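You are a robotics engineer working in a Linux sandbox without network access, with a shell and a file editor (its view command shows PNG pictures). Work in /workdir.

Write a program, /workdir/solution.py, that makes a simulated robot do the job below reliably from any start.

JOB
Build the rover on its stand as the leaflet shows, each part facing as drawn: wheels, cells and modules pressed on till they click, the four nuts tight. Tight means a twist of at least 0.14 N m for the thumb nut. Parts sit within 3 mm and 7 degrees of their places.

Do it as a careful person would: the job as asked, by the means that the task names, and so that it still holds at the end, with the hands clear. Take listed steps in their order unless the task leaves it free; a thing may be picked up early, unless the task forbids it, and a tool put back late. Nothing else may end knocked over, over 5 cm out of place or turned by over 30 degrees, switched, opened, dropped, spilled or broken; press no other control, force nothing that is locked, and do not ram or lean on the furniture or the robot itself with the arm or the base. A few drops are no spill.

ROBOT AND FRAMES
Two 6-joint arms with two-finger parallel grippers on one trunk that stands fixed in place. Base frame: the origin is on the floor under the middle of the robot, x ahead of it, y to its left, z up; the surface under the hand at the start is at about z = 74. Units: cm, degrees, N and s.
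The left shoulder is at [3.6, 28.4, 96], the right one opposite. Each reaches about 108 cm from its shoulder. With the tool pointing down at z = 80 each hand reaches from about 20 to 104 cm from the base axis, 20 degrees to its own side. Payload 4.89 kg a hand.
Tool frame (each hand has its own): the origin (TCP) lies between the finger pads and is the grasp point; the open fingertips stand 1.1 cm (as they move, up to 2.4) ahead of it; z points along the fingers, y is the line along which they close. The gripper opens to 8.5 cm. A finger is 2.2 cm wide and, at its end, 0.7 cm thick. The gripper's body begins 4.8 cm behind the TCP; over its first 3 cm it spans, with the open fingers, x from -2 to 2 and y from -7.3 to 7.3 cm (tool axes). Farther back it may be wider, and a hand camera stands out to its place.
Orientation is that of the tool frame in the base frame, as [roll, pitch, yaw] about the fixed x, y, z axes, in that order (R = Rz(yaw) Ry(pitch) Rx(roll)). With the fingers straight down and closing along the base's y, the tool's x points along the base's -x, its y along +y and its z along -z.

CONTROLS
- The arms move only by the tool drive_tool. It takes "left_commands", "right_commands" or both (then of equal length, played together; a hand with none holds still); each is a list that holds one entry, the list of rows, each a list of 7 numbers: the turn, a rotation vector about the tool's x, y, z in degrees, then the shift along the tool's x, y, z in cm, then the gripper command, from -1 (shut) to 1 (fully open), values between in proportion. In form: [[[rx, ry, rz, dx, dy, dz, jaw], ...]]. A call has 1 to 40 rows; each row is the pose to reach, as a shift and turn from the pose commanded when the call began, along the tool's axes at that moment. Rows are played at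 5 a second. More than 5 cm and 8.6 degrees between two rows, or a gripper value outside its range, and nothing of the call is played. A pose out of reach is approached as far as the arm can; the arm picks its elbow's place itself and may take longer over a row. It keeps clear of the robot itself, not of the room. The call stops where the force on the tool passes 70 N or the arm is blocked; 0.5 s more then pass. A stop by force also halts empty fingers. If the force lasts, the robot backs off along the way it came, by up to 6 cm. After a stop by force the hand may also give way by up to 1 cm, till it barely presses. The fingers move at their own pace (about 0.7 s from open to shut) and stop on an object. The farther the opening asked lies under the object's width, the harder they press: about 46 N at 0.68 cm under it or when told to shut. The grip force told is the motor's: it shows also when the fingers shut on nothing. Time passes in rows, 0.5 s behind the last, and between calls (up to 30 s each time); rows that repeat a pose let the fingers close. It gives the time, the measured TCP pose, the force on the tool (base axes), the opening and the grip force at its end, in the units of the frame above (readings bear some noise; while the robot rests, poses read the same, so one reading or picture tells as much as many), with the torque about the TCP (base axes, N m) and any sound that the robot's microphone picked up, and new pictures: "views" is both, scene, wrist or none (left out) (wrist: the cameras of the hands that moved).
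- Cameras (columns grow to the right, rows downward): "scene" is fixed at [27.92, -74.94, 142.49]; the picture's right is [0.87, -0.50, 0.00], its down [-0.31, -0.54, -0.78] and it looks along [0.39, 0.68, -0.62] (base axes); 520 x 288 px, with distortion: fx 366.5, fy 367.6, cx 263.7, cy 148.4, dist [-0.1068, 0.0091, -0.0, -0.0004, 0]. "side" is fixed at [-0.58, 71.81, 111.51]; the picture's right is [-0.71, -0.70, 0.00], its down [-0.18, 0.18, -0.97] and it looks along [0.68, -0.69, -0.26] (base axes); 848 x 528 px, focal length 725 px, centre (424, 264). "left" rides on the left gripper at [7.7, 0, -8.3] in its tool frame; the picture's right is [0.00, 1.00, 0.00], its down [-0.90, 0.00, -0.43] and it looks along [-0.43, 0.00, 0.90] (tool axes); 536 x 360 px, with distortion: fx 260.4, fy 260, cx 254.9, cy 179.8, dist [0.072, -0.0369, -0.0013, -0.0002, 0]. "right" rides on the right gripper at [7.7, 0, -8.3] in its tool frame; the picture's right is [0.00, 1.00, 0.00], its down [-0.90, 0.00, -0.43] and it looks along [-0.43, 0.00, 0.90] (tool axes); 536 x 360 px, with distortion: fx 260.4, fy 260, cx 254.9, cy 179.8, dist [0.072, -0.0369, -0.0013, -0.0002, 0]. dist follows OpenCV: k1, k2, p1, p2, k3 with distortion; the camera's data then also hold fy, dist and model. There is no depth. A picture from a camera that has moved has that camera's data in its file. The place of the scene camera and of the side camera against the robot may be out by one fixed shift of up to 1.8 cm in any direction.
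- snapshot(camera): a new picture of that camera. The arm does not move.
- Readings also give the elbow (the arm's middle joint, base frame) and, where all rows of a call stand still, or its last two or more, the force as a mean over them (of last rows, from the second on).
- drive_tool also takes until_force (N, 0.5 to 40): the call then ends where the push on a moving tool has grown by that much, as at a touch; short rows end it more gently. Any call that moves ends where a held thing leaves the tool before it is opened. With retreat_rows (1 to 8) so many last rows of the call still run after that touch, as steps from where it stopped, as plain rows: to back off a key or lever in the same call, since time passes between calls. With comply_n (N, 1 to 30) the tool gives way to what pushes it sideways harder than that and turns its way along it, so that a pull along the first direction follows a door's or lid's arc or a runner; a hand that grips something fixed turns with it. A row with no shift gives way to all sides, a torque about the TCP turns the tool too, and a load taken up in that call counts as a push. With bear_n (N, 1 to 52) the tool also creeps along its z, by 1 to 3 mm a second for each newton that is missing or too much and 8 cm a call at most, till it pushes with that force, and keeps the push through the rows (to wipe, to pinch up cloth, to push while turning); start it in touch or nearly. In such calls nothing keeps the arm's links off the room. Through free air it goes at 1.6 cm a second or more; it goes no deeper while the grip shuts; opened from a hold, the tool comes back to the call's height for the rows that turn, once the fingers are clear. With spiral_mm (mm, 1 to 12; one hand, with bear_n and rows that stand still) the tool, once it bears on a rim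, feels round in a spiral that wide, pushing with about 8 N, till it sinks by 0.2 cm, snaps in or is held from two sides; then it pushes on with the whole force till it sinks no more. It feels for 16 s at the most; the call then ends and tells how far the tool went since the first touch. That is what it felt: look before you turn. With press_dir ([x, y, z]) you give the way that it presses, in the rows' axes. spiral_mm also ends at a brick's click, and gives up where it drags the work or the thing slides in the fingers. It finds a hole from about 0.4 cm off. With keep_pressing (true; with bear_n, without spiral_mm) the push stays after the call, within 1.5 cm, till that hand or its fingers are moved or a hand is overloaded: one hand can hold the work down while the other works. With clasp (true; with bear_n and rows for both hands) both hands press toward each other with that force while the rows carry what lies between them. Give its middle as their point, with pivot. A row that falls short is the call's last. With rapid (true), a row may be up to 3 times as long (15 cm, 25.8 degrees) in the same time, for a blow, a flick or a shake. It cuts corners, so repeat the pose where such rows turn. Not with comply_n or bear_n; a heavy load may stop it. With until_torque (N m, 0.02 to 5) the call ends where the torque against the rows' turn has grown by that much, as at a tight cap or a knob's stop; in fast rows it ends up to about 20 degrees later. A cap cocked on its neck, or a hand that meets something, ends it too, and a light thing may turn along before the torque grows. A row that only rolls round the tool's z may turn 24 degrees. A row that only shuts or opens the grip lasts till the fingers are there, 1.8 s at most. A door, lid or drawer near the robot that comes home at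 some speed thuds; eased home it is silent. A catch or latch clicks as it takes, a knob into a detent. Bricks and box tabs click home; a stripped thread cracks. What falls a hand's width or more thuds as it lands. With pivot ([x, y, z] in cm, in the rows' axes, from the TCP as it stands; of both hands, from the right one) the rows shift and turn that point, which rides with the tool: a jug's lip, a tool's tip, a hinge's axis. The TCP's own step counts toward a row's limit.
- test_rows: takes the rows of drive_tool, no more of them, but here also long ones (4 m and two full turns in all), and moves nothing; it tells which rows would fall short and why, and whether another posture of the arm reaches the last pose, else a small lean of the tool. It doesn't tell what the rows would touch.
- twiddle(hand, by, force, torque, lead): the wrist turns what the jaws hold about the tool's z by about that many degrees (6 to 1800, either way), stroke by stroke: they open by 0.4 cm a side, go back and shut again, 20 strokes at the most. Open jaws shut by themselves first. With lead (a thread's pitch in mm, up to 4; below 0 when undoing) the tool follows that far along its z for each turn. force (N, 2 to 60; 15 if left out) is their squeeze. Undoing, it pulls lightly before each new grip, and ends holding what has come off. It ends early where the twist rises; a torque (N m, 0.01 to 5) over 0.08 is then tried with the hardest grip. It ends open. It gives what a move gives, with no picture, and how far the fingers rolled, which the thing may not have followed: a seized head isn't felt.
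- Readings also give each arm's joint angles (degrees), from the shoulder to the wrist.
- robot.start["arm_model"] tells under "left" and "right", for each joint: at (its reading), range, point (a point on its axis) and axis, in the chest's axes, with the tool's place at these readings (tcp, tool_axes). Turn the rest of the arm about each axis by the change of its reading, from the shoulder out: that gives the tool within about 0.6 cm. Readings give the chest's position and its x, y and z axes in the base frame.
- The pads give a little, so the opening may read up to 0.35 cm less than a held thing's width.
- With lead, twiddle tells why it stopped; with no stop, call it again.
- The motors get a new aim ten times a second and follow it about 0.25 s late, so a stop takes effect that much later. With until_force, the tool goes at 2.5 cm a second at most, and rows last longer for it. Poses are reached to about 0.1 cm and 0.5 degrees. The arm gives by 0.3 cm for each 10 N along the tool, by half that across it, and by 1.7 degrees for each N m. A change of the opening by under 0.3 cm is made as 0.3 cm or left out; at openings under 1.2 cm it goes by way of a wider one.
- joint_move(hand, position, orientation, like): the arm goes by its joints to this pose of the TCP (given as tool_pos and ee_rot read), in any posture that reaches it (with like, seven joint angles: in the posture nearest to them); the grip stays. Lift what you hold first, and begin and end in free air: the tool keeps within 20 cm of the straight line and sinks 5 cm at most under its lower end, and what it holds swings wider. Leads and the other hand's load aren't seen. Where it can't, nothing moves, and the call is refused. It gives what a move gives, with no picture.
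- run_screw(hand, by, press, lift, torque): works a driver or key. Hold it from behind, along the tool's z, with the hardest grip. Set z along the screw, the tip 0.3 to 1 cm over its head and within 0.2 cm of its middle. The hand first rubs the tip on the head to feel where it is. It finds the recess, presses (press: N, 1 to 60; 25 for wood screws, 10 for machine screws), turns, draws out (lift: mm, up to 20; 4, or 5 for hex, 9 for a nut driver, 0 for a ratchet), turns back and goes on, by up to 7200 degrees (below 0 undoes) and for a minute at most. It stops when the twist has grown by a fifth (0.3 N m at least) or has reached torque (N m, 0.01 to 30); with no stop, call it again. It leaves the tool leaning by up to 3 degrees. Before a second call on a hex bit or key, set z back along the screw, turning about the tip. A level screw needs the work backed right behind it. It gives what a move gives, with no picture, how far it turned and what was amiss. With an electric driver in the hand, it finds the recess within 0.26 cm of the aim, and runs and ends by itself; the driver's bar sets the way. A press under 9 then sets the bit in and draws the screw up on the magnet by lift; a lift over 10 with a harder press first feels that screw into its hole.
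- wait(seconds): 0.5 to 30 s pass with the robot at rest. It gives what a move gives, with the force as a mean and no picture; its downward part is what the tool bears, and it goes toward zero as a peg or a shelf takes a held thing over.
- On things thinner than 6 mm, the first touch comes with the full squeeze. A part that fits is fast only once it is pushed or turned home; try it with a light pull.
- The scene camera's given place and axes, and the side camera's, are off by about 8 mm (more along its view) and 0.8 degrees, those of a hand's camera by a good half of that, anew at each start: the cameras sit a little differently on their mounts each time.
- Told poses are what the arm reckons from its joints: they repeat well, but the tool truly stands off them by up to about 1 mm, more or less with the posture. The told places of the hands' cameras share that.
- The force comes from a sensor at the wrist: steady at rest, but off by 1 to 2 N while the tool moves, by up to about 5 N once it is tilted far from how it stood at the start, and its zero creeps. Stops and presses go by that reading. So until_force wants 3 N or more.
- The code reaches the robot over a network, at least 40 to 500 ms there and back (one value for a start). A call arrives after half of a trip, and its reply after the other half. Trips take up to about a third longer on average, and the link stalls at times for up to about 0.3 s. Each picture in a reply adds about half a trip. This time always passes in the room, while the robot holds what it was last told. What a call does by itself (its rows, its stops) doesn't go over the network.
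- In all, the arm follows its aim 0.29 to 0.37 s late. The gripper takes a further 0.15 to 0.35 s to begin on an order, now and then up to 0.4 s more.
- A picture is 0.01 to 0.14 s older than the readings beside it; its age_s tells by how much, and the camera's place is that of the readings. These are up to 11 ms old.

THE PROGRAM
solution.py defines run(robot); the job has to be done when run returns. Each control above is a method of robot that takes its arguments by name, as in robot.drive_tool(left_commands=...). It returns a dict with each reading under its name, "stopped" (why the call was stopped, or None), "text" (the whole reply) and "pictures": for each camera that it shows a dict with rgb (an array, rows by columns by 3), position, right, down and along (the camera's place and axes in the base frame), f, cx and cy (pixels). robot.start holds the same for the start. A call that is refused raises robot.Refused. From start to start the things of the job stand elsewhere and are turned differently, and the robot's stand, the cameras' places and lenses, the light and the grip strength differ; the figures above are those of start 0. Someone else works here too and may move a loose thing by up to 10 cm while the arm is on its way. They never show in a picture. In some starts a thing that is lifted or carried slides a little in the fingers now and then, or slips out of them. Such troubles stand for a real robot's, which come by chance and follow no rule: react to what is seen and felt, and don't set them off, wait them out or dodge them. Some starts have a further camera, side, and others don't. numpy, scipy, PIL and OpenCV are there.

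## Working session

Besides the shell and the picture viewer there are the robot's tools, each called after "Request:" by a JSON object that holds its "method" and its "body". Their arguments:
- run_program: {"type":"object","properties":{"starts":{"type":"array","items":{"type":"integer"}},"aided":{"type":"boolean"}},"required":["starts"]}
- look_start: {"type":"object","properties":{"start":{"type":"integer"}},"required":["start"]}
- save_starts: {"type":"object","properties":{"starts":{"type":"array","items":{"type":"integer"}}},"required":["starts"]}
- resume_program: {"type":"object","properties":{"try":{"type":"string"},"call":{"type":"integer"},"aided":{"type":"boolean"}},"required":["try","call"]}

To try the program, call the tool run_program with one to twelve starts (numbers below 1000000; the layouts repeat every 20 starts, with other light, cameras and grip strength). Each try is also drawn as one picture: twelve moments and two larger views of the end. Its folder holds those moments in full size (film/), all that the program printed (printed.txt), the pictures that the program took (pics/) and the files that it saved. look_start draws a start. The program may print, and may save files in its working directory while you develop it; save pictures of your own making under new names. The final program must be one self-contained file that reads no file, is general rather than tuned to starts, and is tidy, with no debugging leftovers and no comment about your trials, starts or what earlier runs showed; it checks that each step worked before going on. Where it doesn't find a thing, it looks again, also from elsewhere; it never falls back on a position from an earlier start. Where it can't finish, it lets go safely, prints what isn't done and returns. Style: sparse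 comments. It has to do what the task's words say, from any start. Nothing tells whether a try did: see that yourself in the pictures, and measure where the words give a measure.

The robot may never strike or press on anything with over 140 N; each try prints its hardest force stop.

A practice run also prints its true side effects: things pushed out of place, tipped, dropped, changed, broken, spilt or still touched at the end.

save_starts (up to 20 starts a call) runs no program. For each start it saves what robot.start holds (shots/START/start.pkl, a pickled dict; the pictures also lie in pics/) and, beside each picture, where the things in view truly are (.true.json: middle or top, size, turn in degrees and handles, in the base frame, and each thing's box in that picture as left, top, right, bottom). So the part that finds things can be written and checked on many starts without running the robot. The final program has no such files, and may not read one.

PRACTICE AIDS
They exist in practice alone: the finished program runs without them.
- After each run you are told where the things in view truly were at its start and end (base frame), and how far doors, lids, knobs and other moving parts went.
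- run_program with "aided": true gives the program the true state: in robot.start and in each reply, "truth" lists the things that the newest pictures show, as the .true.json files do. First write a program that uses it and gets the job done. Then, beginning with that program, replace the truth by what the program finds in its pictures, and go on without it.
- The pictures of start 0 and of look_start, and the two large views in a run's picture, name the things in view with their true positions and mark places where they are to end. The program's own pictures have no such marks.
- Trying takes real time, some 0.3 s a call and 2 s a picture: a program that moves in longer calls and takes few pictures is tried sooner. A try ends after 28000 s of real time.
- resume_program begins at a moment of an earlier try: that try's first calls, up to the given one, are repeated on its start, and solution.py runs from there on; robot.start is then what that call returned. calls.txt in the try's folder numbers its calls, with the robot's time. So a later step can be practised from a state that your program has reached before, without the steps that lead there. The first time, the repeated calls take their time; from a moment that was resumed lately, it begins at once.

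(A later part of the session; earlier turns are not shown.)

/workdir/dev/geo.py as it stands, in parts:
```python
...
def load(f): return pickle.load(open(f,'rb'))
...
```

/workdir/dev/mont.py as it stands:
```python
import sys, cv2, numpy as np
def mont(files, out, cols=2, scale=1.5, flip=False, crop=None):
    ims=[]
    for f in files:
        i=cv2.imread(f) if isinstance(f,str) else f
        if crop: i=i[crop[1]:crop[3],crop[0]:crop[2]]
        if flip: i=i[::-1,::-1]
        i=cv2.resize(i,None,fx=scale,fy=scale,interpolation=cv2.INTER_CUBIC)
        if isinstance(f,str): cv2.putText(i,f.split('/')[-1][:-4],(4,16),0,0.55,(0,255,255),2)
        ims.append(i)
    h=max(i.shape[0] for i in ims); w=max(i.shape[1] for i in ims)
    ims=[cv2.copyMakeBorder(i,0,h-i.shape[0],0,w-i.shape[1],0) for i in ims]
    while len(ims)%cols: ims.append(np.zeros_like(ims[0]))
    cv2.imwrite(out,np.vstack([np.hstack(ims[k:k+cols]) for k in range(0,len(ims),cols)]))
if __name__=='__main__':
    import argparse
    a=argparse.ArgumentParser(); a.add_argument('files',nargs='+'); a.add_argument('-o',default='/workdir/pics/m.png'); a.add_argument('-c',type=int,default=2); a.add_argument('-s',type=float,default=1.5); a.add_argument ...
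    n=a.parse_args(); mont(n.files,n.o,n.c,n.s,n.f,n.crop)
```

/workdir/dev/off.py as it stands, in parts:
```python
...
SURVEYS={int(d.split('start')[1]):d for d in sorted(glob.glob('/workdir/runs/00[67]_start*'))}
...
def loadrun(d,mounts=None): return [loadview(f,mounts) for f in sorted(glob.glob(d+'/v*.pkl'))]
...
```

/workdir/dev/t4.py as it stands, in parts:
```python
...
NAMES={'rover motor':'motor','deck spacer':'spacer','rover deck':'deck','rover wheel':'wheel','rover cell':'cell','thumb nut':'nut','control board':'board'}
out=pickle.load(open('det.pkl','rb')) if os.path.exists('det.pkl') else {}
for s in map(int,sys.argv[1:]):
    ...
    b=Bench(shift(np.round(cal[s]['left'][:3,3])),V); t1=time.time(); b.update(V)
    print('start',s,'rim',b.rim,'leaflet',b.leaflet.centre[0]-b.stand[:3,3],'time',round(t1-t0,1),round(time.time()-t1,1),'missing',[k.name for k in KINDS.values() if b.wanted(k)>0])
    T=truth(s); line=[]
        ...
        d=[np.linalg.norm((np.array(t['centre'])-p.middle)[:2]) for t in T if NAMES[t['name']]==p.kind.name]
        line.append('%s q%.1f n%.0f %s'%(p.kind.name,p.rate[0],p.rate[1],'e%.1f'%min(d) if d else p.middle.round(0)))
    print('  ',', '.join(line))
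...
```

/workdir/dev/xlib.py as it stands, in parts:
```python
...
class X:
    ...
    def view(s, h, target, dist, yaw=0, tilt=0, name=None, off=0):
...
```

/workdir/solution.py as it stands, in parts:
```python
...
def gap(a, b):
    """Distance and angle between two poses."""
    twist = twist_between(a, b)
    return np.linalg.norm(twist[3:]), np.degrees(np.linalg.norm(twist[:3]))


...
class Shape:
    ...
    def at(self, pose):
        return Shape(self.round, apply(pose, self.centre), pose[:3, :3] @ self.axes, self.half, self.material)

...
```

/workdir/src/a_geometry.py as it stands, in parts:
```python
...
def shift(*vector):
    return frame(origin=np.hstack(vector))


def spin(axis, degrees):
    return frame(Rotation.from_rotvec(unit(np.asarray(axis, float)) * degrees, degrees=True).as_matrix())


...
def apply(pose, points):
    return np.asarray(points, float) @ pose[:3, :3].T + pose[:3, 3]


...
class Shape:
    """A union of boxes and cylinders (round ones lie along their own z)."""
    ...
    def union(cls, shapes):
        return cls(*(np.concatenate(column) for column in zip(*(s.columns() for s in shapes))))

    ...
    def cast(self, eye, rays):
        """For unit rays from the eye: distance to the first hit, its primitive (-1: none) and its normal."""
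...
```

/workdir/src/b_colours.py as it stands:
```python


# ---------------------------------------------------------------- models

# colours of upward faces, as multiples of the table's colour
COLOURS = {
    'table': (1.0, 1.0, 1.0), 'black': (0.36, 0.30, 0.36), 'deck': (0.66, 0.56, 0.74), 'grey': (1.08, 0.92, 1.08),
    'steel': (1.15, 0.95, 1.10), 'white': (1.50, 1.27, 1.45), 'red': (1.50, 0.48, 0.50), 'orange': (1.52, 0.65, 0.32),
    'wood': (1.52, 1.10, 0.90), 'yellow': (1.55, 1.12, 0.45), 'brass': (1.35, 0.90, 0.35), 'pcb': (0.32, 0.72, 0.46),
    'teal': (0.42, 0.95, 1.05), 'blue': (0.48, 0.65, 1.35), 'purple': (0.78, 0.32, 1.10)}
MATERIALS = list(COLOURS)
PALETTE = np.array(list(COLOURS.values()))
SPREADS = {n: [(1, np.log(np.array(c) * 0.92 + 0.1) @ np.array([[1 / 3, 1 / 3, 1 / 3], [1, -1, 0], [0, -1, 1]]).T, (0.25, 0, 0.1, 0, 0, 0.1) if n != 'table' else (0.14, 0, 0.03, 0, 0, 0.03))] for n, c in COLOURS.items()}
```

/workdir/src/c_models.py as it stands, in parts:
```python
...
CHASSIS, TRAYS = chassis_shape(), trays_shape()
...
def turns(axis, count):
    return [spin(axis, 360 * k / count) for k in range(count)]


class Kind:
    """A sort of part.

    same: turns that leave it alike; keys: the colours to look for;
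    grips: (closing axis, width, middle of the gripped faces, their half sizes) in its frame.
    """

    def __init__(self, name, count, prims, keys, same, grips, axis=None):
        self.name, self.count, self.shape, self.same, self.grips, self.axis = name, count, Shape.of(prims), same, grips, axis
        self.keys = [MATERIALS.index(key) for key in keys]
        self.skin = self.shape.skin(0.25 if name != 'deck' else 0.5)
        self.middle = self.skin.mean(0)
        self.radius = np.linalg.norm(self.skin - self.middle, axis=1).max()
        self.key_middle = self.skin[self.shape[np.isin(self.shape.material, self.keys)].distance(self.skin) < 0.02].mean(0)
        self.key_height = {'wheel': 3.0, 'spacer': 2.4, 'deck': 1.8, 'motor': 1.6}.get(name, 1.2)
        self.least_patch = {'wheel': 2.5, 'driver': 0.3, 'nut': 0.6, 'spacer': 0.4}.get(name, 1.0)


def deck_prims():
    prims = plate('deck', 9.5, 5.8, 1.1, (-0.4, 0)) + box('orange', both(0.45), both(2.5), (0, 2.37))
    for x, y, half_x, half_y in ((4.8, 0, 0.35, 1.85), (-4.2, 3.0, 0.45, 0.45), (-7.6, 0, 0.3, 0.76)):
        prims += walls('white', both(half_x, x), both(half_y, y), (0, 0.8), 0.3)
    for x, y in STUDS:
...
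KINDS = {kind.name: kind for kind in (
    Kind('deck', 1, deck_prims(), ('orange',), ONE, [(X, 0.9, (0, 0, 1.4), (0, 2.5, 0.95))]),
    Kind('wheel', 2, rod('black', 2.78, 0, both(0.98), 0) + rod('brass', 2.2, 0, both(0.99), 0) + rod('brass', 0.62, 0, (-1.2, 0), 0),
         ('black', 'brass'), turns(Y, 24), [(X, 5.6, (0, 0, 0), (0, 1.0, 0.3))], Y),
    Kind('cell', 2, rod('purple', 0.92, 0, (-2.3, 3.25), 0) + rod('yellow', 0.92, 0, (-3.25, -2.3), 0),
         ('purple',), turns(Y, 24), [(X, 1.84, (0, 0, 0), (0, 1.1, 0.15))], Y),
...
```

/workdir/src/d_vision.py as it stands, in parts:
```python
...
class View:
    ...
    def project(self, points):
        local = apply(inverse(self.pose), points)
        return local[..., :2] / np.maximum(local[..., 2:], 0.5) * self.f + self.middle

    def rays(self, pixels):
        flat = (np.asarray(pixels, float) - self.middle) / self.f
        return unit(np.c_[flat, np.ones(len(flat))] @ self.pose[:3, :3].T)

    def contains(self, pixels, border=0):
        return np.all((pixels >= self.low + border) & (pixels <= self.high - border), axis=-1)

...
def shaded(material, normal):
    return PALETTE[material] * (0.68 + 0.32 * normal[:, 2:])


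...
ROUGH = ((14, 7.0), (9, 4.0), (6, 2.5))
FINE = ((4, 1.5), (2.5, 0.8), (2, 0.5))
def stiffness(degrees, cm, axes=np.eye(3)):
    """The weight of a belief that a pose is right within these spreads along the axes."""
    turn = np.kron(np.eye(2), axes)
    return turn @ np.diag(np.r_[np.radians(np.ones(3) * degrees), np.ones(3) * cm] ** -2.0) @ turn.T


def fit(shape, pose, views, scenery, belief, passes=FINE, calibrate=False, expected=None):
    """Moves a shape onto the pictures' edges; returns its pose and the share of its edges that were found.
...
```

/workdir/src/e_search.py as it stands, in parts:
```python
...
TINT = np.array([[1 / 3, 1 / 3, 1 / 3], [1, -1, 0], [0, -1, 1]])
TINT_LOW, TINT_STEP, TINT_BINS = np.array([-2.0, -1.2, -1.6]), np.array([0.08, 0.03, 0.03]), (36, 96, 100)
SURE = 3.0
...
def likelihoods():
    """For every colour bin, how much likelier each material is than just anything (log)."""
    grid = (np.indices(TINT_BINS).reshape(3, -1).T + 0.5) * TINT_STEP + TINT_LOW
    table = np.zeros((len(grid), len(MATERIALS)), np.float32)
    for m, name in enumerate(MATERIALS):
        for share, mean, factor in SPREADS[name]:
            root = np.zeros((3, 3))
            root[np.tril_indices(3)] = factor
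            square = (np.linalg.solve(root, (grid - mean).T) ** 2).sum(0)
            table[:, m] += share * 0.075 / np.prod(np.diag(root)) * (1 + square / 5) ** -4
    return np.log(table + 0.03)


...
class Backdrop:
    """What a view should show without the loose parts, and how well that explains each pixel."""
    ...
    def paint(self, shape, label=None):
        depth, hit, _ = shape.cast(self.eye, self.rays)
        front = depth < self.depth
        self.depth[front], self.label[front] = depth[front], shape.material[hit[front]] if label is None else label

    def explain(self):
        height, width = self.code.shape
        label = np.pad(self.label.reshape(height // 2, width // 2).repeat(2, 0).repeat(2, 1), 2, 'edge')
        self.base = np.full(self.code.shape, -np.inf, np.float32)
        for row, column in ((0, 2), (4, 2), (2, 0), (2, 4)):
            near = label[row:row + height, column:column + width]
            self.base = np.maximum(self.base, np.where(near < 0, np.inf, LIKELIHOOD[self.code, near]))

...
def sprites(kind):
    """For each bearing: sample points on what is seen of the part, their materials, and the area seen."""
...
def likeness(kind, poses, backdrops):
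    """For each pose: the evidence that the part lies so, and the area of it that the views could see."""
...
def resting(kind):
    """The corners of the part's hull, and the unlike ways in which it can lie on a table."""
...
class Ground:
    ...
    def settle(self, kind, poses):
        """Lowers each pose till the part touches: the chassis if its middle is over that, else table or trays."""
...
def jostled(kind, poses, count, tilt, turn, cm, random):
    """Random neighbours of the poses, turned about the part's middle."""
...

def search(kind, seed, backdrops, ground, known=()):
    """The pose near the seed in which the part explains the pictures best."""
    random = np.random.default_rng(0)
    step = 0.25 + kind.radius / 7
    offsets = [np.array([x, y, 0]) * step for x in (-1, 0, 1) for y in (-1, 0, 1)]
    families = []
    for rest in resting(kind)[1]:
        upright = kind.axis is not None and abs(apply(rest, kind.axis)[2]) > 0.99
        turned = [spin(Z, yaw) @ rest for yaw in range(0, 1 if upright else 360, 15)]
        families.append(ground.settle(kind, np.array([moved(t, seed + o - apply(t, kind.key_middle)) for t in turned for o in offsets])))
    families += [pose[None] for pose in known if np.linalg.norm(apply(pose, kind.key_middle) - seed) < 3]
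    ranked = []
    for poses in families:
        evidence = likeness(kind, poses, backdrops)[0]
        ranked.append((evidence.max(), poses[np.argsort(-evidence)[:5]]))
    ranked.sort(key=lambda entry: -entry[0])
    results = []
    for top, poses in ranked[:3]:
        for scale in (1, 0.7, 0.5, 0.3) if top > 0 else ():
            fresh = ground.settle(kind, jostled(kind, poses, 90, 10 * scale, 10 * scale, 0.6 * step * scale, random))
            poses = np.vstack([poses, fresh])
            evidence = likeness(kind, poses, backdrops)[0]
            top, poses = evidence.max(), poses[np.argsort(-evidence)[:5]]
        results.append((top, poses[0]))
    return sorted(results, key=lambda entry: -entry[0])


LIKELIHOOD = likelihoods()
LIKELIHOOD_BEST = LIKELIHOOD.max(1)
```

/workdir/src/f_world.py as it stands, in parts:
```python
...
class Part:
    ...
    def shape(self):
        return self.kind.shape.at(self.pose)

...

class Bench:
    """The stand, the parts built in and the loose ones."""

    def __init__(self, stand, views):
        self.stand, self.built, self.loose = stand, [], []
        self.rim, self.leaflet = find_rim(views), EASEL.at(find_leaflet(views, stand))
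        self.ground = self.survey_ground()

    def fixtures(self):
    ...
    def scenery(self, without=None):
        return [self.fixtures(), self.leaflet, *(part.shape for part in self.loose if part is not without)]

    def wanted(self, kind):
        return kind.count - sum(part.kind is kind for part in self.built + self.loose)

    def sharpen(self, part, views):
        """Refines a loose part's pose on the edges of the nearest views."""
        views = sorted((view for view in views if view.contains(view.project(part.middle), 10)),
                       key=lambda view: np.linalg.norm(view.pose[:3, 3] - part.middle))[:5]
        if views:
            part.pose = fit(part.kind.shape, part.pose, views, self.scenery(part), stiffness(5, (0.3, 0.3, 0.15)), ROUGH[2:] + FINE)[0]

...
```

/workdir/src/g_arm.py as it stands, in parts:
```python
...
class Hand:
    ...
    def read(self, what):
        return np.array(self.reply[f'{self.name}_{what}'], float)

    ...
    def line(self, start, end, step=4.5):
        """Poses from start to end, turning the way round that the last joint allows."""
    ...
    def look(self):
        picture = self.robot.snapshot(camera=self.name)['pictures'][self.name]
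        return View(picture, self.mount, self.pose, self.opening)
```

View /workdir/pics/m.png

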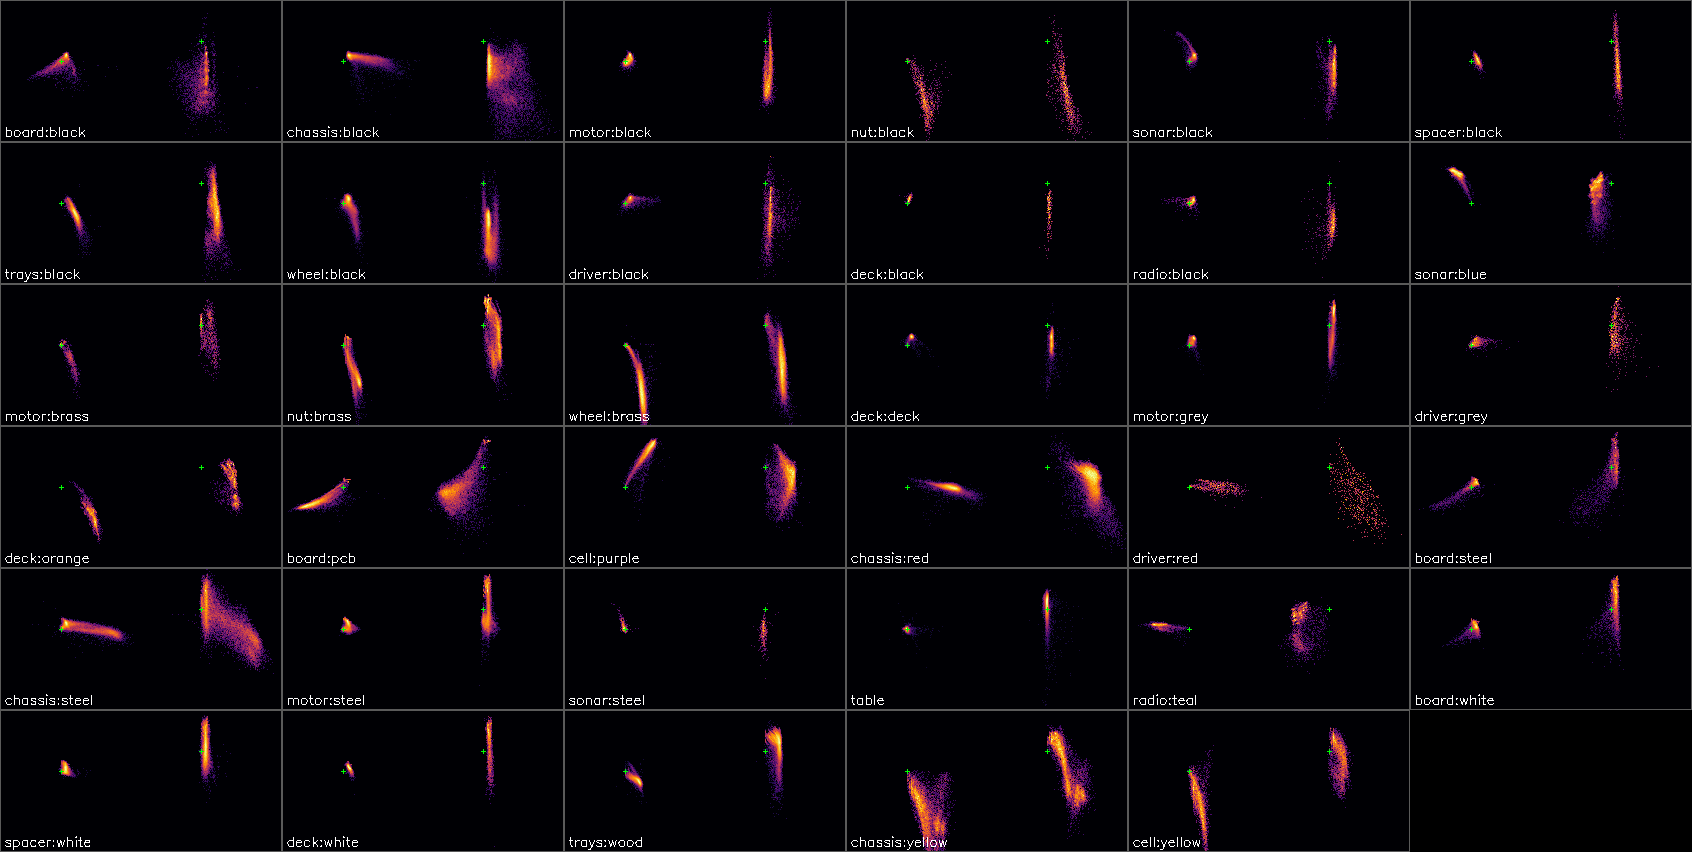

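```bash
cd /workdir/dev && cat > t9.py <<'E'
from off import *
import collections
cal=pickle.load(open('cal.pkl','rb')); gt=pickle.load(open('gt.pkl','rb')); S=collections.defaultdict(list); rng=np.random.default_rng(0)
for s in sorted(SURVEYS):
    V=loadrun(SURVEYS[s],cal[s]['mounts']); stand,rim,leaf,parts=gt[s]
    shapes=[('chassis',CHASSIS.at(stand)),('trays',TRAYS.at(stand))]+[(n,KINDS[n].shape.at(p)) for n,p in parts]
    W=Shape.union([x for _,x in shapes]); owner=np.concatenate([[n]*len(x) for n,x in shapes])
    for v in V:
        b=Backdrop(v,W,Shape(*leaf),rim); d,hit,nor=W.cast(b.eye,b.rays); nor[b.label==0]=Z
        lab=b.label.reshape(180,268); C=v.image[::2,::2].reshape(-1,3)
        tab=(lab==0).astype(np.float32); L=cv2.GaussianBlur(tab*v.image[::2,::2].mean(2),(0,0),10)/(cv2.GaussianBlur(tab,(0,0),10)+1e-4)
        ok=v.contains(np.indices((180,268)).reshape(2,-1).T[:,::-1]*2,3)&(b.depth<48)&(b.label>=0)
        inner=(cv2.dilate(lab.astype(np.float32),np.ones((3,3)))==cv2.erode(lab.astype(np.float32),np.ones((3,3)))).ravel()
        key=np.where(b.label==0,'table',np.char.add(np.char.add(owner[hit],':'),np.array(MATERIALS)[b.label]))
        for k in np.unique(key[ok]):
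            i=np.nonzero(ok&(key==k)&inner)[0]; i=rng.permutation(i)[:120]; S[k].append(np.c_[C[i],nor[i,2],-(nor[i]*b.rays[i]).sum(1),L.ravel()[i]])
S={k:np.vstack(v) for k,v in S.items()}
for k in sorted(S,key=lambda k:k.split(':')[-1]):
    D=S[k]; D=D[D[:,5]>0.3]
    if len(D)<100: continue
    up=D[D[:,3]>0.85]; side=D[np.abs(D[:,3])<0.3]
    f=lambda E:'%s lum %s n%d'%(np.median(E[:,:3]/E[:,5:],0).round(2),np.percentile(E[:,:3].mean(1)/E[:,5],(10,50,90)).round(2),len(E)) if len(E)>20 else '-'
    print(k.ljust(15),'up',f(up).ljust(48),'side',f(side))
E
python3 t9.py
```

```text
board:black     up [0.61 0.54 0.59] lum [0.38 0.58 0.8 ] n1156      side [0.33 0.27 0.26] lum [0.2  0.28 0.37] n57
chassis:black   up [0.61 0.51 0.58] lum [0.42 0.57 0.72] n14335     side [0.39 0.2  0.2 ] lum [0.09 0.27 0.43] n2579
motor:black     up [0.62 0.54 0.6 ] lum [0.36 0.59 0.93] n450       side [0.29 0.27 0.26] lum [0.23 0.28 0.4 ] n837
nut:black       up [0.47 0.31 0.1 ] lum [0.18 0.31 0.46] n152       side -
sonar:black     up [0.52 0.45 0.51] lum [0.36 0.5  0.67] n1292      side [0.28 0.24 0.27] lum [0.16 0.26 0.43] n158
spacer:black    up [0.42 0.35 0.34] lum [0.27 0.37 0.5 ] n147       side -
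trays:black     up [0.69 0.47 0.33] lum [0.32 0.5  0.75] n966       side [0.26 0.21 0.22] lum [0.16 0.23 0.4 ] n75
wheel:black     up [0.42 0.37 0.42] lum [0.35 0.4  0.45] n5244      side [0.23 0.19 0.19] lum [0.15 0.2  0.3 ] n3857
driver:black    up [0.47 0.4  0.46] lum [0.29 0.44 0.7 ] n841       side [0.22 0.2  0.22] lum [0.13 0.21 0.44] n260
radio:black     up [0.37 0.33 0.37] lum [0.3  0.36 0.49] n76        side [0.24 0.23 0.25] lum [0.14 0.24 0.46] n23
sonar:blue      up [0.57 0.8  1.55] lum [0.88 0.97 1.08] n8524      side [0.3  0.45 0.94] lum [0.4  0.56 0.78] n561
motor:brass     up [0.96 0.91 0.83] lum [0.56 0.91 1.17] n124       side -
nut:brass       up [1.39 1.17 0.59] lum [0.6  1.11 1.49] n5049      side [0.69 0.53 0.17] lum [0.39 0.46 0.67] n1225
wheel:brass     up [1.05 0.75 0.24] lum [0.46 0.68 0.87] n174       side [0.69 0.46 0.11] lum [0.25 0.43 0.72] n13462
deck:deck       up [0.68 0.61 0.75] lum [0.61 0.68 0.79] n4733      side [0.72 0.65 0.81] lum [0.57 0.72 0.96] n49
motor:grey      up [1.25 1.13 1.31] lum [0.99 1.23 1.34] n11944     side [0.63 0.59 0.64] lum [0.42 0.62 0.81] n4615
deck:orange     up [1.74 0.89 0.48] lum [0.93 1.03 1.16] n809       side [1.17 0.5  0.18] lum [0.52 0.61 0.87] n921
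board:pcb       up [0.38 0.86 0.57] lum [0.51 0.61 0.97] n7187      side -
cell:purple     up [0.97 0.55 1.32] lum [0.83 0.95 1.17] n5002      side [0.47 0.29 0.66] lum [0.35 0.47 0.65] n896
chassis:red     up [1.51 0.57 0.57] lum [0.69 0.89 1.2 ] n18587     side [0.98 0.25 0.22] lum [0.28 0.49 0.81] n1520
board:steel     up [1.25 1.12 1.24] lum [0.81 1.2  1.95] n593       side -
chassis:steel   up [1.27 1.1  1.27] lum [0.74 1.21 1.59] n792       side [0.96 0.53 0.55] lum [0.47 0.66 1.18] n3481
motor:steel     up [1.41 1.29 1.52] lum [0.81 1.41 1.73] n5394      side [0.74 0.7  0.69] lum [0.66 0.71 0.78] n332
table           up [1.01 1.01 1.01] lum [0.95 1.01 1.05] n22551     side -
radio:teal      up [0.5  1.06 1.17] lum [0.85 0.92 0.98] n1179      side [0.26 0.6  0.65] lum [0.39 0.5  0.63] n480
board:white     up [1.49 1.33 1.49] lum [1.03 1.43 1.98] n669       side [1.01 0.92 0.95] lum [0.53 0.97 1.39] n665
spacer:white    up [1.46 1.33 1.53] lum [1.07 1.44 1.72] n833       side [0.95 0.85 0.87] lum [0.68 0.89 1.17] n9797
deck:white      up [1.5  1.33 1.41] lum [1.01 1.42 1.64] n144       side [0.95 0.79 0.82] lum [0.53 0.84 1.4 ] n273
trays:wood      up [1.43 1.1  0.9 ] lum [1.   1.14 1.33] n21475     side [0.76 0.55 0.39] lum [0.43 0.57 0.87] n508
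chassis:yellow  up [1.71 1.34 0.69] lum [0.9  1.24 2.  ] n1666      side [1.28 0.66 0.11] lum [0.42 0.69 0.96] n3326
cell:yellow     up [1.49 1.27 0.62] lum [0.97 1.15 1.31] n805       side [0.77 0.6  0.29] lum [0.44 0.56 0.76] n611
```

```bash
cd /workdir/dev && cat > t10.py <<'E'
from off import *
S=pickle.load(open('col.pkl','rb')); rng=np.random.default_rng(0)
UP={'table':(1.0,1.0,1.0),'black':(0.48,0.41,0.47),'deck':(0.68,0.61,0.75),'grey':(1.24,1.12,1.29),'steel':(1.35,1.24,1.42),'white':(1.58,1.42,1.58),'red':(1.51,0.55,0.55),'orange':(1.78,0.89,0.46),
'wood':(1.43,1.1,0.88),'yellow':(1.55,1.25,0.58),'brass':(1.33,1.02,0.42),'pcb':(0.38,0.86,0.57),'teal':(0.5,1.06,1.17),'blue':(0.57,0.8,1.55),'purple':(0.97,0.55,1.32)}
SRC={'table':{'table':1},'black':{'wheel:black':3,'sonar:black':2,'driver:black':2,'motor:black':1,'board:black':1,'radio:black':1,'spacer:black':.5,'chassis:black':1},
'deck':{'deck:deck':1},'grey':{'motor:grey':3,'driver:grey':1},'steel':{'motor:steel':3,'board:steel':.5,'chassis:steel':.5},'white':{'spacer:white':3,'board:white':1,'deck:white':1},
'red':{'chassis:red':3,'driver:red':1},'orange':{'deck:orange':1},'wood':{'trays:wood':1},'yellow':{'cell:yellow':2,'chassis:yellow':1},'brass':{'nut:brass':3,'wheel:brass':2},'pcb':{'board:pcb':1},'teal':{'radio:teal':1},'blue':{'sonar:blue':1},'purple':{'cell:purple':1}}
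def em(T,K=2,nu=5):
    best=None
    for ax in range(3):
        r=np.c_[T[:,ax]>np.median(T[:,ax]),T[:,ax]<=np.median(T[:,ax])].astype(float); u=np.ones_like(r)
        for it in range(60):
            comps=[]; P=[]
            for k in range(K):
                w=r[:,k]*u[:,k]; m=w@T/w.sum(); D=T-m; C=(D*w[:,None]).T@D/r[:,k].sum()+np.diag([.06,.015,.015])**2; L=np.linalg.cholesky(C)
                q=(np.linalg.solve(L,D.T)**2).sum(0); P.append(r[:,k].mean()*0.075/np.prod(np.diag(L))*(1+q/5)**-4); u[:,k]=8/(5+q); comps.append((r[:,k].mean(),m,L))
            P=np.array(P).T; r=P/(P.sum(1,keepdims=True)+0.003)
        ll=np.log(P.sum(1)+.03).mean()
        if best is None or ll>best[0]: best=ll,comps
    return best
lines=[]
for n in MATERIALS:
    T=np.vstack([S[k][rng.integers(len(S[k]),size=int(2500*w))] for k,w in SRC[n].items()]); ll,comps=em(T); tot=sum(c[0] for c in comps)
    rows=['('+', '.join(str(int(round(x))) for x in np.r_[100*sh/tot,100*m,100*L[np.tril_indices(3)]*1.0])+')' for sh,m,L in comps]
    lines.append("    '%s': (%s, %s, %s)"%(n,str(tuple(int(round(100*c)) for c in UP[n])),*rows)); print(n,round(ll,2))
open('/workdir/src/b_colours.py','w').write('''

# ---------------------------------------------------------------- models

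# Per material, in hundredths: the colour of an upward face against the table's, then two clusters
# of its tints (share, mean, lower triangle of the covariance's root).
LOOKS = {
'''+',\n'.join(lines)+'''}
MATERIALS = list(LOOKS)
PALETTE = np.array([look[0] for look in LOOKS.values()]) / 100
''')
E
python3 t10.py; cat ../src/b_colours.py; cd ..; python3 - <<'E'
s=open('src/e_search.py').read()
s=s.replace("""        for share, mean, factor in SPREADS[name]:
            root = np.zeros((3, 3))
            root[np.tril_indices(3)] = factor
            square = (np.linalg.solve(root, (grid - mean).T) ** 2).sum(0)
            table[:, m] += share * 0.075""","""        for cluster in np.array(LOOKS[name][1:]) / 100:
            root = np.zeros((3, 3))
            root[np.tril_indices(3)] = cluster[4:]
            square = (np.linalg.solve(root, (grid - cluster[1:4]).T) ** 2).sum(0)
            table[:, m] += cluster[0] * 0.075""")
s=s.replace("np.array([-2.0, -1.2, -1.6]), np.array([0.08, 0.03, 0.03]), (36, 96, 100)","np.array([-2.0, -1.1, -1.5]), np.array([0.1, 0.02, 0.025]), (28, 120, 104)")
open('src/e_search.py','w').write(s)
s=open('src/d_vision.py').read()
s=s.replace("(0.68 + 0.32 * normal[:, 2:])","(0.56 + 0.44 * np.maximum(normal[:, 2:], -0.2))").replace("0.7 * Z","0.75 * Z")
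open('src/d_vision.py','w').write(s)
E
```

```text
table 5.69
black 1.9
deck 5.13
grey 3.79
steel 2.6
white 3.45
red 2.0
orange 2.2
wood 3.77
yellow 0.51
brass 0.93
pcb 2.25
teal 3.08
blue 3.39
purple 2.16


# ---------------------------------------------------------------- models

# Per material, in hundredths: the colour of an upward face against the table's, then two clusters
# of its tints (share, mean, lower triangle of the covariance's root).
LOOKS = {
    'table': ((100, 100, 100), (1, -61, 1, 0, 24, -1, 2, 0, 0, 3), (99, 10, 0, 0, 14, 0, 2, 1, 0, 2)),
    'black': ((48, 41, 47), (78, -69, 10, 7, 31, 1, 4, 3, 1, 5), (22, -94, 15, -5, 33, 1, 19, 8, -1, 13)),
    'deck': ((68, 61, 75), (97, -33, 9, 17, 15, 0, 2, 1, 0, 2), (3, -88, 6, 2, 34, 1, 9, 0, -5, 5)),
    'grey': ((124, 112, 129), (56, 27, 10, 13, 13, 0, 2, 1, 0, 2), (44, -32, 7, 4, 22, 1, 6, 1, 0, 4)),
    'steel': ((135, 124, 142), (57, 29, 9, 13, 25, -1, 3, 2, -2, 4), (43, -24, 8, 1, 15, 0, 8, 1, 1, 4)),
    'white': ((158, 142, 158), (62, 28, 10, 8, 21, 0, 3, 3, -2, 4), (38, -12, 10, 0, 20, -1, 4, 2, 0, 4)),
    'red': ((151, 55, 55), (71, -24, 88, -1, 20, -5, 10, 2, -2, 3), (29, -55, 59, -1, 41, -18, 20, 6, 0, 5)),
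    'orange': ((178, 89, 46), (60, -12, 60, -53, 16, -4, 6, 8, -6, 7), (40, -63, 67, -66, 16, -3, 7, 7, -17, 9)),
    'wood': ((143, 110, 88), (39, 26, 19, -15, 10, 0, 7, 1, -3, 4), (61, 10, 28, -21, 19, 0, 3, 2, -2, 3)),
    'yellow': ((155, 125, 58), (70, 1, 22, -69, 25, -7, 7, 27, -10, 19), (30, -59, 33, -66, 25, -13, 16, 27, -17, 21)),
    'brass': ((133, 102, 42), (34, 0, 13, -28, 44, -4, 5, 19, -13, 16), (66, -56, 32, -82, 40, -2, 4, 14, -8, 16)),
    'pcb': ((38, 86, 57), (23, -7, -19, -9, 36, 14, 9, 12, 4, 4), (77, -54, -62, -34, 16, 1, 15, 1, 5, 3)),
    'teal': ((50, 106, 117), (33, -69, -57, 3, 15, -1, 13, 1, -2, 4), (67, -11, -59, 9, 14, 3, 11, 1, -1, 2)),
    'blue': ((57, 80, 155), (90, -7, -29, 60, 16, 3, 6, -2, -3, 3), (10, -57, -24, 50, 25, 3, 8, -3, -10, 5)),
    'purple': ((97, 55, 132), (64, -21, 51, 81, 19, 0, 6, 0, 6, 5), (36, -18, 34, 56, 35, 0, 10, 0, 14, 6))}
MATERIALS = list(LOOKS)
PALETTE = np.array([look[0] for look in LOOKS.values()]) / 100
```

```bash
cd /workdir && python3 - <<'E'
s=open('src/e_search.py').read()
a=s.index("def search(kind"); b=s.index("\n\nLIKELIHOOD = ")
s=s[:a]+'''def search(kind, seed, backdrops, ground, known=()):
    """A few unlike poses near the seed in which the part explains the pictures, the best first."""
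    random = np.random.default_rng(0)
    step = 0.25 + kind.radius / 7
    offsets = [np.array([x, y, 0]) * step for x in (-1, 0, 1) for y in (-1, 0, 1)]
    turned = [spin(Z, yaw) @ rest for rest in resting(kind)[1]
              for yaw in range(0, 1 if kind.axis is not None and abs(apply(rest, kind.axis)[2]) > 0.99 else 360, 15)]
    poses = np.array(turned).repeat(len(offsets), 0)
    poses[:, :3, 3] = seed + np.tile(offsets, (len(turned), 1)) - poses[:, :3, :3] @ kind.key_middle
    poses = np.array([*ground.settle(kind, poses), *(pose for pose in known if gap(pose, shift(seed))[0] < 4)])
    evidence = likeness(kind, poses, backdrops)[0]
    results, least = [], max(0, 0.5 * evidence.max())
    while len(results) < 3 and evidence.max() > least:
        best = poses[evidence.argmax()][None]
        evidence[kind.turn_between(best[0], poses) < 35] = 0
        for scale in (1, 0.7, 0.5, 0.3):
            best = np.vstack([best, ground.settle(kind, jostled(kind, best, 80, 10 * scale, 10 * scale, 0.6 * step * scale, random))])
            scores = likeness(kind, best, backdrops)[0]
            best = best[np.argsort(-scores)[:5]]
        results.append((scores.max(), best[0]))
    return [pose for _, pose in sorted(results, key=lambda result: -result[0])]


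def proof(kind, pose, backdrops):
    """Like likeness(), for one pose and pixel by pixel."""
    shape, middle, evidence, area = kind.shape.at(pose), apply(pose, kind.middle), 0.0, 1e-6
    for backdrop in backdrops:
        rays = backdrop.rays[backdrop.rays @ (middle - backdrop.eye) > np.sqrt(abs(np.sum((middle - backdrop.eye) ** 2) - kind.radius ** 2))]
        depth, hit, _ = shape.cast(backdrop.eye, rays)
        depth, rays, hit = depth[hit >= 0], rays[hit >= 0], hit[hit >= 0]
        gain, seen = backdrop.gain(backdrop.eye + rays * depth[:, None], shape.material[hit])
        patch = (2 * depth / backdrop.view.f) ** 2 * (rays @ backdrop.view.pose[:3, 2]) ** 3
        evidence, area = evidence + gain @ patch, area + seen @ patch
    return evidence, area
'''+s[b:]
open('src/e_search.py','w').write(s)

s=open('src/c_models.py').read()
s=s.replace("""        self.least_patch =""","""        self.twins = TWINS.get(name, [])
        self.least_patch =""")
s=s.replace("""'spacer': 0.4}.get(name, 1.0)
""","""'spacer': 0.4}.get(name, 1.0)

    def turn_between(self, pose, others):
        \"\"\"The least turn in degrees from one pose to each of the others.\"\"\"
        traces = np.einsum('sij,...ij->s...', (pose @ np.array(self.same))[:, :3, :3], others[..., :3, :3])
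        return np.degrees(np.arccos(np.clip((traces.max(0) - 1) / 2, -1, 1)))
""")
s=s.replace("""class Kind:""","""TWINS = {'deck': [spin(Z, 180)], 'board': [spin(Z, 180)], 'motor': turns(X, 4)[1:], 'wheel': [spin(Z, 180)],
         'nut': [shift(0, 0, 1.3) @ spin(X, 180)]}


class Kind:""")
open('src/c_models.py','w').write(s)

s=open('src/f_world.py').read()
a=s.index("    def sharpen(self")
s=s[:a]+'''    def sharpen(self, part, views, passes=ROUGH[2:] + FINE):
        """Refines a loose part's pose on the edges in the views; returns the share of edges found."""
        part.pose, support = fit(part.kind.shape, part.pose, views, self.scenery(part), stiffness(5, (0.3, 0.3, 0.15)), passes)
        return support

    def decide(self, kind, poses, backdrops):
        """The part in the best of the poses and their look-alikes, or None if none is borne out."""
        near = nearest(backdrops, apply(poses[0], kind.middle))
        options = []
        for pose in poses + [poses[0] @ twin for twin in kind.twins] if near else ():
            part = Part(kind, pose)
            support = self.sharpen(part, [backdrop.view for backdrop in near])
            evidence, area = proof(kind, part.pose, near)
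            options.append((evidence * (0.4 + support), evidence / area, support, part))
        if options:
            _, quality, support, part = max(options, key=lambda option: option[0])
            part.rate = (quality, support, sorted([o[0] for o in options if kind.turn_between(part.pose, o[3].pose) > 30] + [0])[-1] / _)
            if quality > 0.5 and support > 0.25:
                return part
        return None

    def update(self, views):
        """Checks the loose parts that the views show, and takes in those that lie somewhere new."""
        fixtures = self.fixtures()
        backdrops = [Backdrop(view, fixtures, self.leaflet, self.rim) for view in views]

        def rate(kind, pose):
            evidence, area = (value[0] for value in likeness(kind, pose[None], backdrops))
            return evidence / max(area, 1e-6), area / sprites(kind)[2].mean(), evidence

        def admit(part):
            self.loose.append(part)
            for backdrop in backdrops:
                if backdrop.view.contains(backdrop.view.project(part.middle), -25 * part.kind.radius):
                    backdrop.paint(part.shape)
                    backdrop.explain()

        known, self.loose = sorted(self.loose, key=lambda part: -part.kind.radius), []
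        for part in known:
            quality, glimpses, _ = rate(part.kind, part.pose)
            if glimpses < 0.5 or quality > 0.7:
                admit(part)
        for _ in range(2):
            found = [(kind, poses) for kind in KINDS.values() if self.wanted(kind) > 0 for poses in self.candidates(kind, backdrops)]
            while found:
                found = [(rate(kind, poses[0]), kind, poses) for kind, poses in found if self.wanted(kind) > 0]
                found = sorted(((evidence / (glimpses + 1), kind, poses) for (quality, glimpses, evidence), kind, poses in found
                                if quality > 0.5 and glimpses > 0.6), key=lambda entry: entry[0])
                found = [entry[1:] for entry in found]
                part = self.decide(*found.pop(), backdrops) if found else None
                if part:
                    admit(part)

    def candidates(self, kind, backdrops):
        seeds = sorted((seed for backdrop in backdrops for seed in backdrop.seeds(kind)), key=lambda seed: -seed[1])
        tried = []
        for seed, _ in seeds:
            if len(tried) < 14 and all(np.linalg.norm(seed - other) > 1.2 + kind.radius / 4 for other in tried):
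                tried.append(seed)
                poses = search(kind, seed, nearest(backdrops, seed), self.ground)
                if poses:
                    yield poses
'''
s=s.replace('''class Bench:''','''def nearest(backdrops, point):
    """The four closest views that show the point."""
    showing = [backdrop for backdrop in backdrops if backdrop.gain(point[None], 0)[1][0]]
    return sorted(showing, key=lambda backdrop: np.linalg.norm(backdrop.eye - point))[:4]


class Bench:''')
open('src/f_world.py','w').write(s)
s=open('dev/t4.py').read()
s=s.replace("""line.append('%s q%.1f n%.0f %s'%(p.kind.name,p.rate[0],p.rate[1],'e%.1f'%min(d) if d else p.middle.round(0)))""",
"""g=[(np.linalg.norm(apply(q,p.kind.middle)-p.middle),p.kind.turn_between(q,p.pose)) for n,q in gt[s][3] if n==p.kind.name]; g=min(g)
        line.append('%s %.1f/%.2f/%.2f%s'%(p.kind.name,*p.rate,'' if g[0]<0.3 and g[1]<12 else ' BAD(%.1f,%.0f)'%g))""").replace("out=pickle","gt=pickle.load(open('gt.pkl','rb')); out=pickle",1).replace("'rim',b.rim,'leaflet',b.leaflet.centre[0]-b.stand[:3,3],","'rim',np.ravel(b.rim).round(0),")
open('dev/t4.py','w').write(s)
E
cd dev; export OMP_NUM_THREADS=1 OPENBLAS_NUM_THREADS=1; (python3 t4.py 0 1 2 3 7 > /tmp/a.txt 2>&1 &  python3 t4.py 9 12 13 16 19 > /tmp/b.txt 2>&1; wait); cat /tmp/a.txt /tmp/b.txt
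```

```text
start 0 rim [ 48. -51. 117.  68.] time 1.3 16.1 missing []
   deck 2.7/0.56/0.61, wheel 2.3/0.42/0.96 BAD(0.0,180), wheel 2.2/0.44/0.98 BAD(0.0,180), motor 2.6/0.36/0.90, board 2.5/0.48/0.45, motor 2.6/0.44/0.86, cell 2.7/0.43/0.55, sonar 2.8/0.59/0.48, cell 2.7/0.44/0.60, radio 2.5/0.53/0.38, spacer 2.4/0.58/0.00, driver 2.3/0.39/0.57, spacer 2.6/0.50/0.30, spacer 2.2/0.41/0.00, spacer 1.9/0.43/0.00, nut 2.4/0.44/0.84, nut 2.1/0.49/0.72, nut 2.5/0.39/0.85, nut 2.6/0.53/0.76
start 1 rim [ 38. -57. 107.  63.] time 1.3 13.8 missing []
   deck 2.8/0.56/0.66, wheel 2.2/0.42/0.99 BAD(0.0,180), wheel 2.2/0.54/0.99 BAD(0.0,180), motor 2.7/0.48/0.89, motor 2.6/0.46/0.83 BAD(0.3,70), board 2.4/0.49/0.39, cell 2.9/0.47/0.54, cell 2.8/0.47/0.67, sonar 2.5/0.60/0.57, radio 2.5/0.54/0.50, driver 2.2/0.49/0.44, nut 2.4/0.51/0.88, spacer 2.1/0.68/0.00, spacer 2.4/0.60/0.00, nut 2.5/0.52/0.73, spacer 2.1/0.51/0.00, spacer 1.6/0.45/0.00, nut 2.3/0.48/0.75, nut 2.5/0.45/0.69
start 2 rim [ 33. -61. 102.  58.] time 1.1 12.4 missing []
   deck 2.9/0.64/0.62, wheel 2.3/0.51/0.98 BAD(0.0,180), wheel 2.2/0.53/1.00 BAD(0.0,180), motor 2.7/0.48/0.85, board 2.4/0.48/0.43, motor 2.7/0.44/0.94, cell 2.7/0.49/0.49, cell 2.7/0.51/0.45, sonar 2.8/0.77/0.36, radio 2.6/0.57/0.46, spacer 2.9/0.67/0.27, spacer 2.7/0.50/0.00, spacer 2.8/0.70/0.00, spacer 2.8/0.52/0.44, driver 2.3/0.48/0.50, nut 2.5/0.50/0.88, nut 2.6/0.45/0.76, nut 2.6/0.55/0.74, nut 2.7/0.55/0.83
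start 3 rim [ 33. -47. 102.  72.] time 1.1 12.9 missing []
   deck 2.7/0.44/0.73, wheel 2.3/0.50/1.00, wheel 2.2/0.43/0.99 BAD(0.0,180), motor 2.5/0.35/0.83 BAD(0.4,60), motor 2.6/0.45/0.88, cell 2.7/0.52/0.58, cell 2.8/0.51/0.43, board 2.4/0.52/0.44, sonar 2.7/0.56/0.49, radio 2.2/0.44/0.53, spacer 2.8/0.44/0.38, spacer 2.5/0.53/0.00, spacer 2.6/0.41/0.00, spacer 2.6/0.51/0.00, driver 2.1/0.41/0.52, nut 2.5/0.41/0.80, nut 2.4/0.40/0.85, nut 2.5/0.31/0.89, nut 2.7/0.37/0.97 BAD(0.1,178)
start 7 rim [ 48. -46. 117.  72.] time 1.1 14.5 missing ['nut']
   deck 2.7/0.48/0.67, wheel 2.2/0.49/0.99 BAD(0.0,180), wheel 2.3/0.47/0.99 BAD(0.0,180), motor 2.6/0.35/0.87 BAD(0.4,58), motor 2.4/0.44/0.91, board 2.2/0.48/0.40, cell 2.6/0.33/0.43, sonar 2.8/0.64/0.44, cell 2.7/0.40/0.37, radio 2.5/0.52/0.76, spacer 2.8/0.67/0.25, spacer 2.7/0.60/0.00, spacer 2.6/0.43/0.00, driver 2.1/0.43/0.55, nut 2.5/0.49/0.81, nut 2.3/0.27/0.87, nut 2.4/0.34/0.90, spacer 1.3/0.60/0.00
start 9 rim [ 43. -62. 112.  57.] time 1.2 16.1 missing []
   deck 2.8/0.58/0.64, wheel 2.3/0.46/1.00, wheel 2.4/0.49/1.00, motor 2.6/0.41/0.85 BAD(0.2,180), motor 2.7/0.43/0.84, board 2.4/0.47/0.42, cell 2.7/0.48/0.49 BAD(0.3,15), sonar 2.8/0.60/0.46, cell 2.8/0.44/0.45, spacer 2.7/0.50/0.00, radio 2.6/0.58/0.54, spacer 2.7/0.51/0.34, spacer 2.5/0.57/0.00, spacer 2.0/0.63/0.00, nut 2.3/0.30/0.86 BAD(0.4,38), nut 2.5/0.50/0.74, nut 2.4/0.35/0.89, nut 2.5/0.53/0.80, driver 1.9/0.53/0.45
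start 12 rim [ 33. -56. 102.  63.] time 1.2 16.5 missing ['nut']
   deck 2.8/0.48/0.70, wheel 2.3/0.47/0.97 BAD(0.0,180), wheel 2.2/0.46/0.96 BAD(0.0,180), motor 2.7/0.38/0.85, motor 2.6/0.38/0.91 BAD(0.2,179), board 2.5/0.43/0.41, cell 2.9/0.45/0.70, cell 2.8/0.46/0.60, sonar 2.6/0.57/0.62, radio 2.2/0.47/0.60, spacer 2.7/0.54/0.00, spacer 2.8/0.46/0.00, nut 2.6/0.30/0.90, nut 2.6/0.32/0.83, nut 2.3/0.34/0.84, spacer 1.1/0.59/0.00, spacer 1.1/0.57/0.00, driver 2.3/0.30/0.68
start 13 rim [ 43. -51. 112.  68.] time 1.2 14.1 missing []
   deck 2.8/0.63/0.64, wheel 2.4/0.50/0.95 BAD(0.0,180), wheel 2.3/0.51/0.98, motor 2.8/0.46/0.92, motor 2.6/0.44/0.84, board 2.3/0.46/0.44, cell 2.7/0.45/0.53, cell 2.8/0.50/0.63, sonar 2.7/0.63/0.50, radio 2.5/0.55/0.56, spacer 2.8/0.54/0.00, spacer 2.7/0.45/0.00, spacer 2.6/0.47/0.00, spacer 2.2/0.55/0.00, nut 2.6/0.52/0.81, nut 2.7/0.48/0.73, nut 2.4/0.54/0.76, nut 2.6/0.51/0.84, driver 2.1/0.42/0.00
start 16 rim [ 48. -46. 117.  73.] time 1.0 14.8 missing []
   deck 2.8/0.49/0.67, wheel 2.3/0.59/0.99 BAD(0.0,180), wheel 2.2/0.53/0.98 BAD(0.0,180), motor 2.6/0.42/0.85, motor 2.7/0.47/0.90, board 2.4/0.49/0.40, cell 2.9/0.65/0.38, cell 2.7/0.47/0.60, sonar 2.8/0.67/0.59, radio 2.5/0.53/0.48, spacer 2.6/0.53/0.00, spacer 2.5/0.54/0.00, spacer 2.5/0.63/0.00, spacer 2.3/0.64/0.00, nut 2.6/0.42/0.82, nut 2.5/0.53/0.87, nut 2.7/0.45/0.80, nut 2.7/0.46/0.85, driver 2.4/0.44/0.49
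start 19 rim [ 48. -57. 117.  62.] time 1.1 14.5 missing []
   deck 2.8/0.50/0.68, wheel 2.2/0.45/0.98 BAD(0.0,180), wheel 2.3/0.45/0.96 BAD(0.0,180), motor 2.7/0.36/0.93, board 2.4/0.49/0.36, motor 2.7/0.46/0.83 BAD(0.2,179), cell 2.9/0.47/0.42, cell 2.5/0.36/0.67, sonar 2.6/0.64/0.59, spacer 2.8/0.64/0.00, radio 2.5/0.50/0.64, spacer 2.6/0.45/0.00, spacer 2.6/0.37/0.00, spacer 2.3/0.61/0.00, nut 2.7/0.64/0.73, nut 2.2/0.32/0.92, nut 2.4/0.32/0.94 BAD(0.4,27), nut 2.5/0.37/0.98, driver 2.5/0.42/0.55
```

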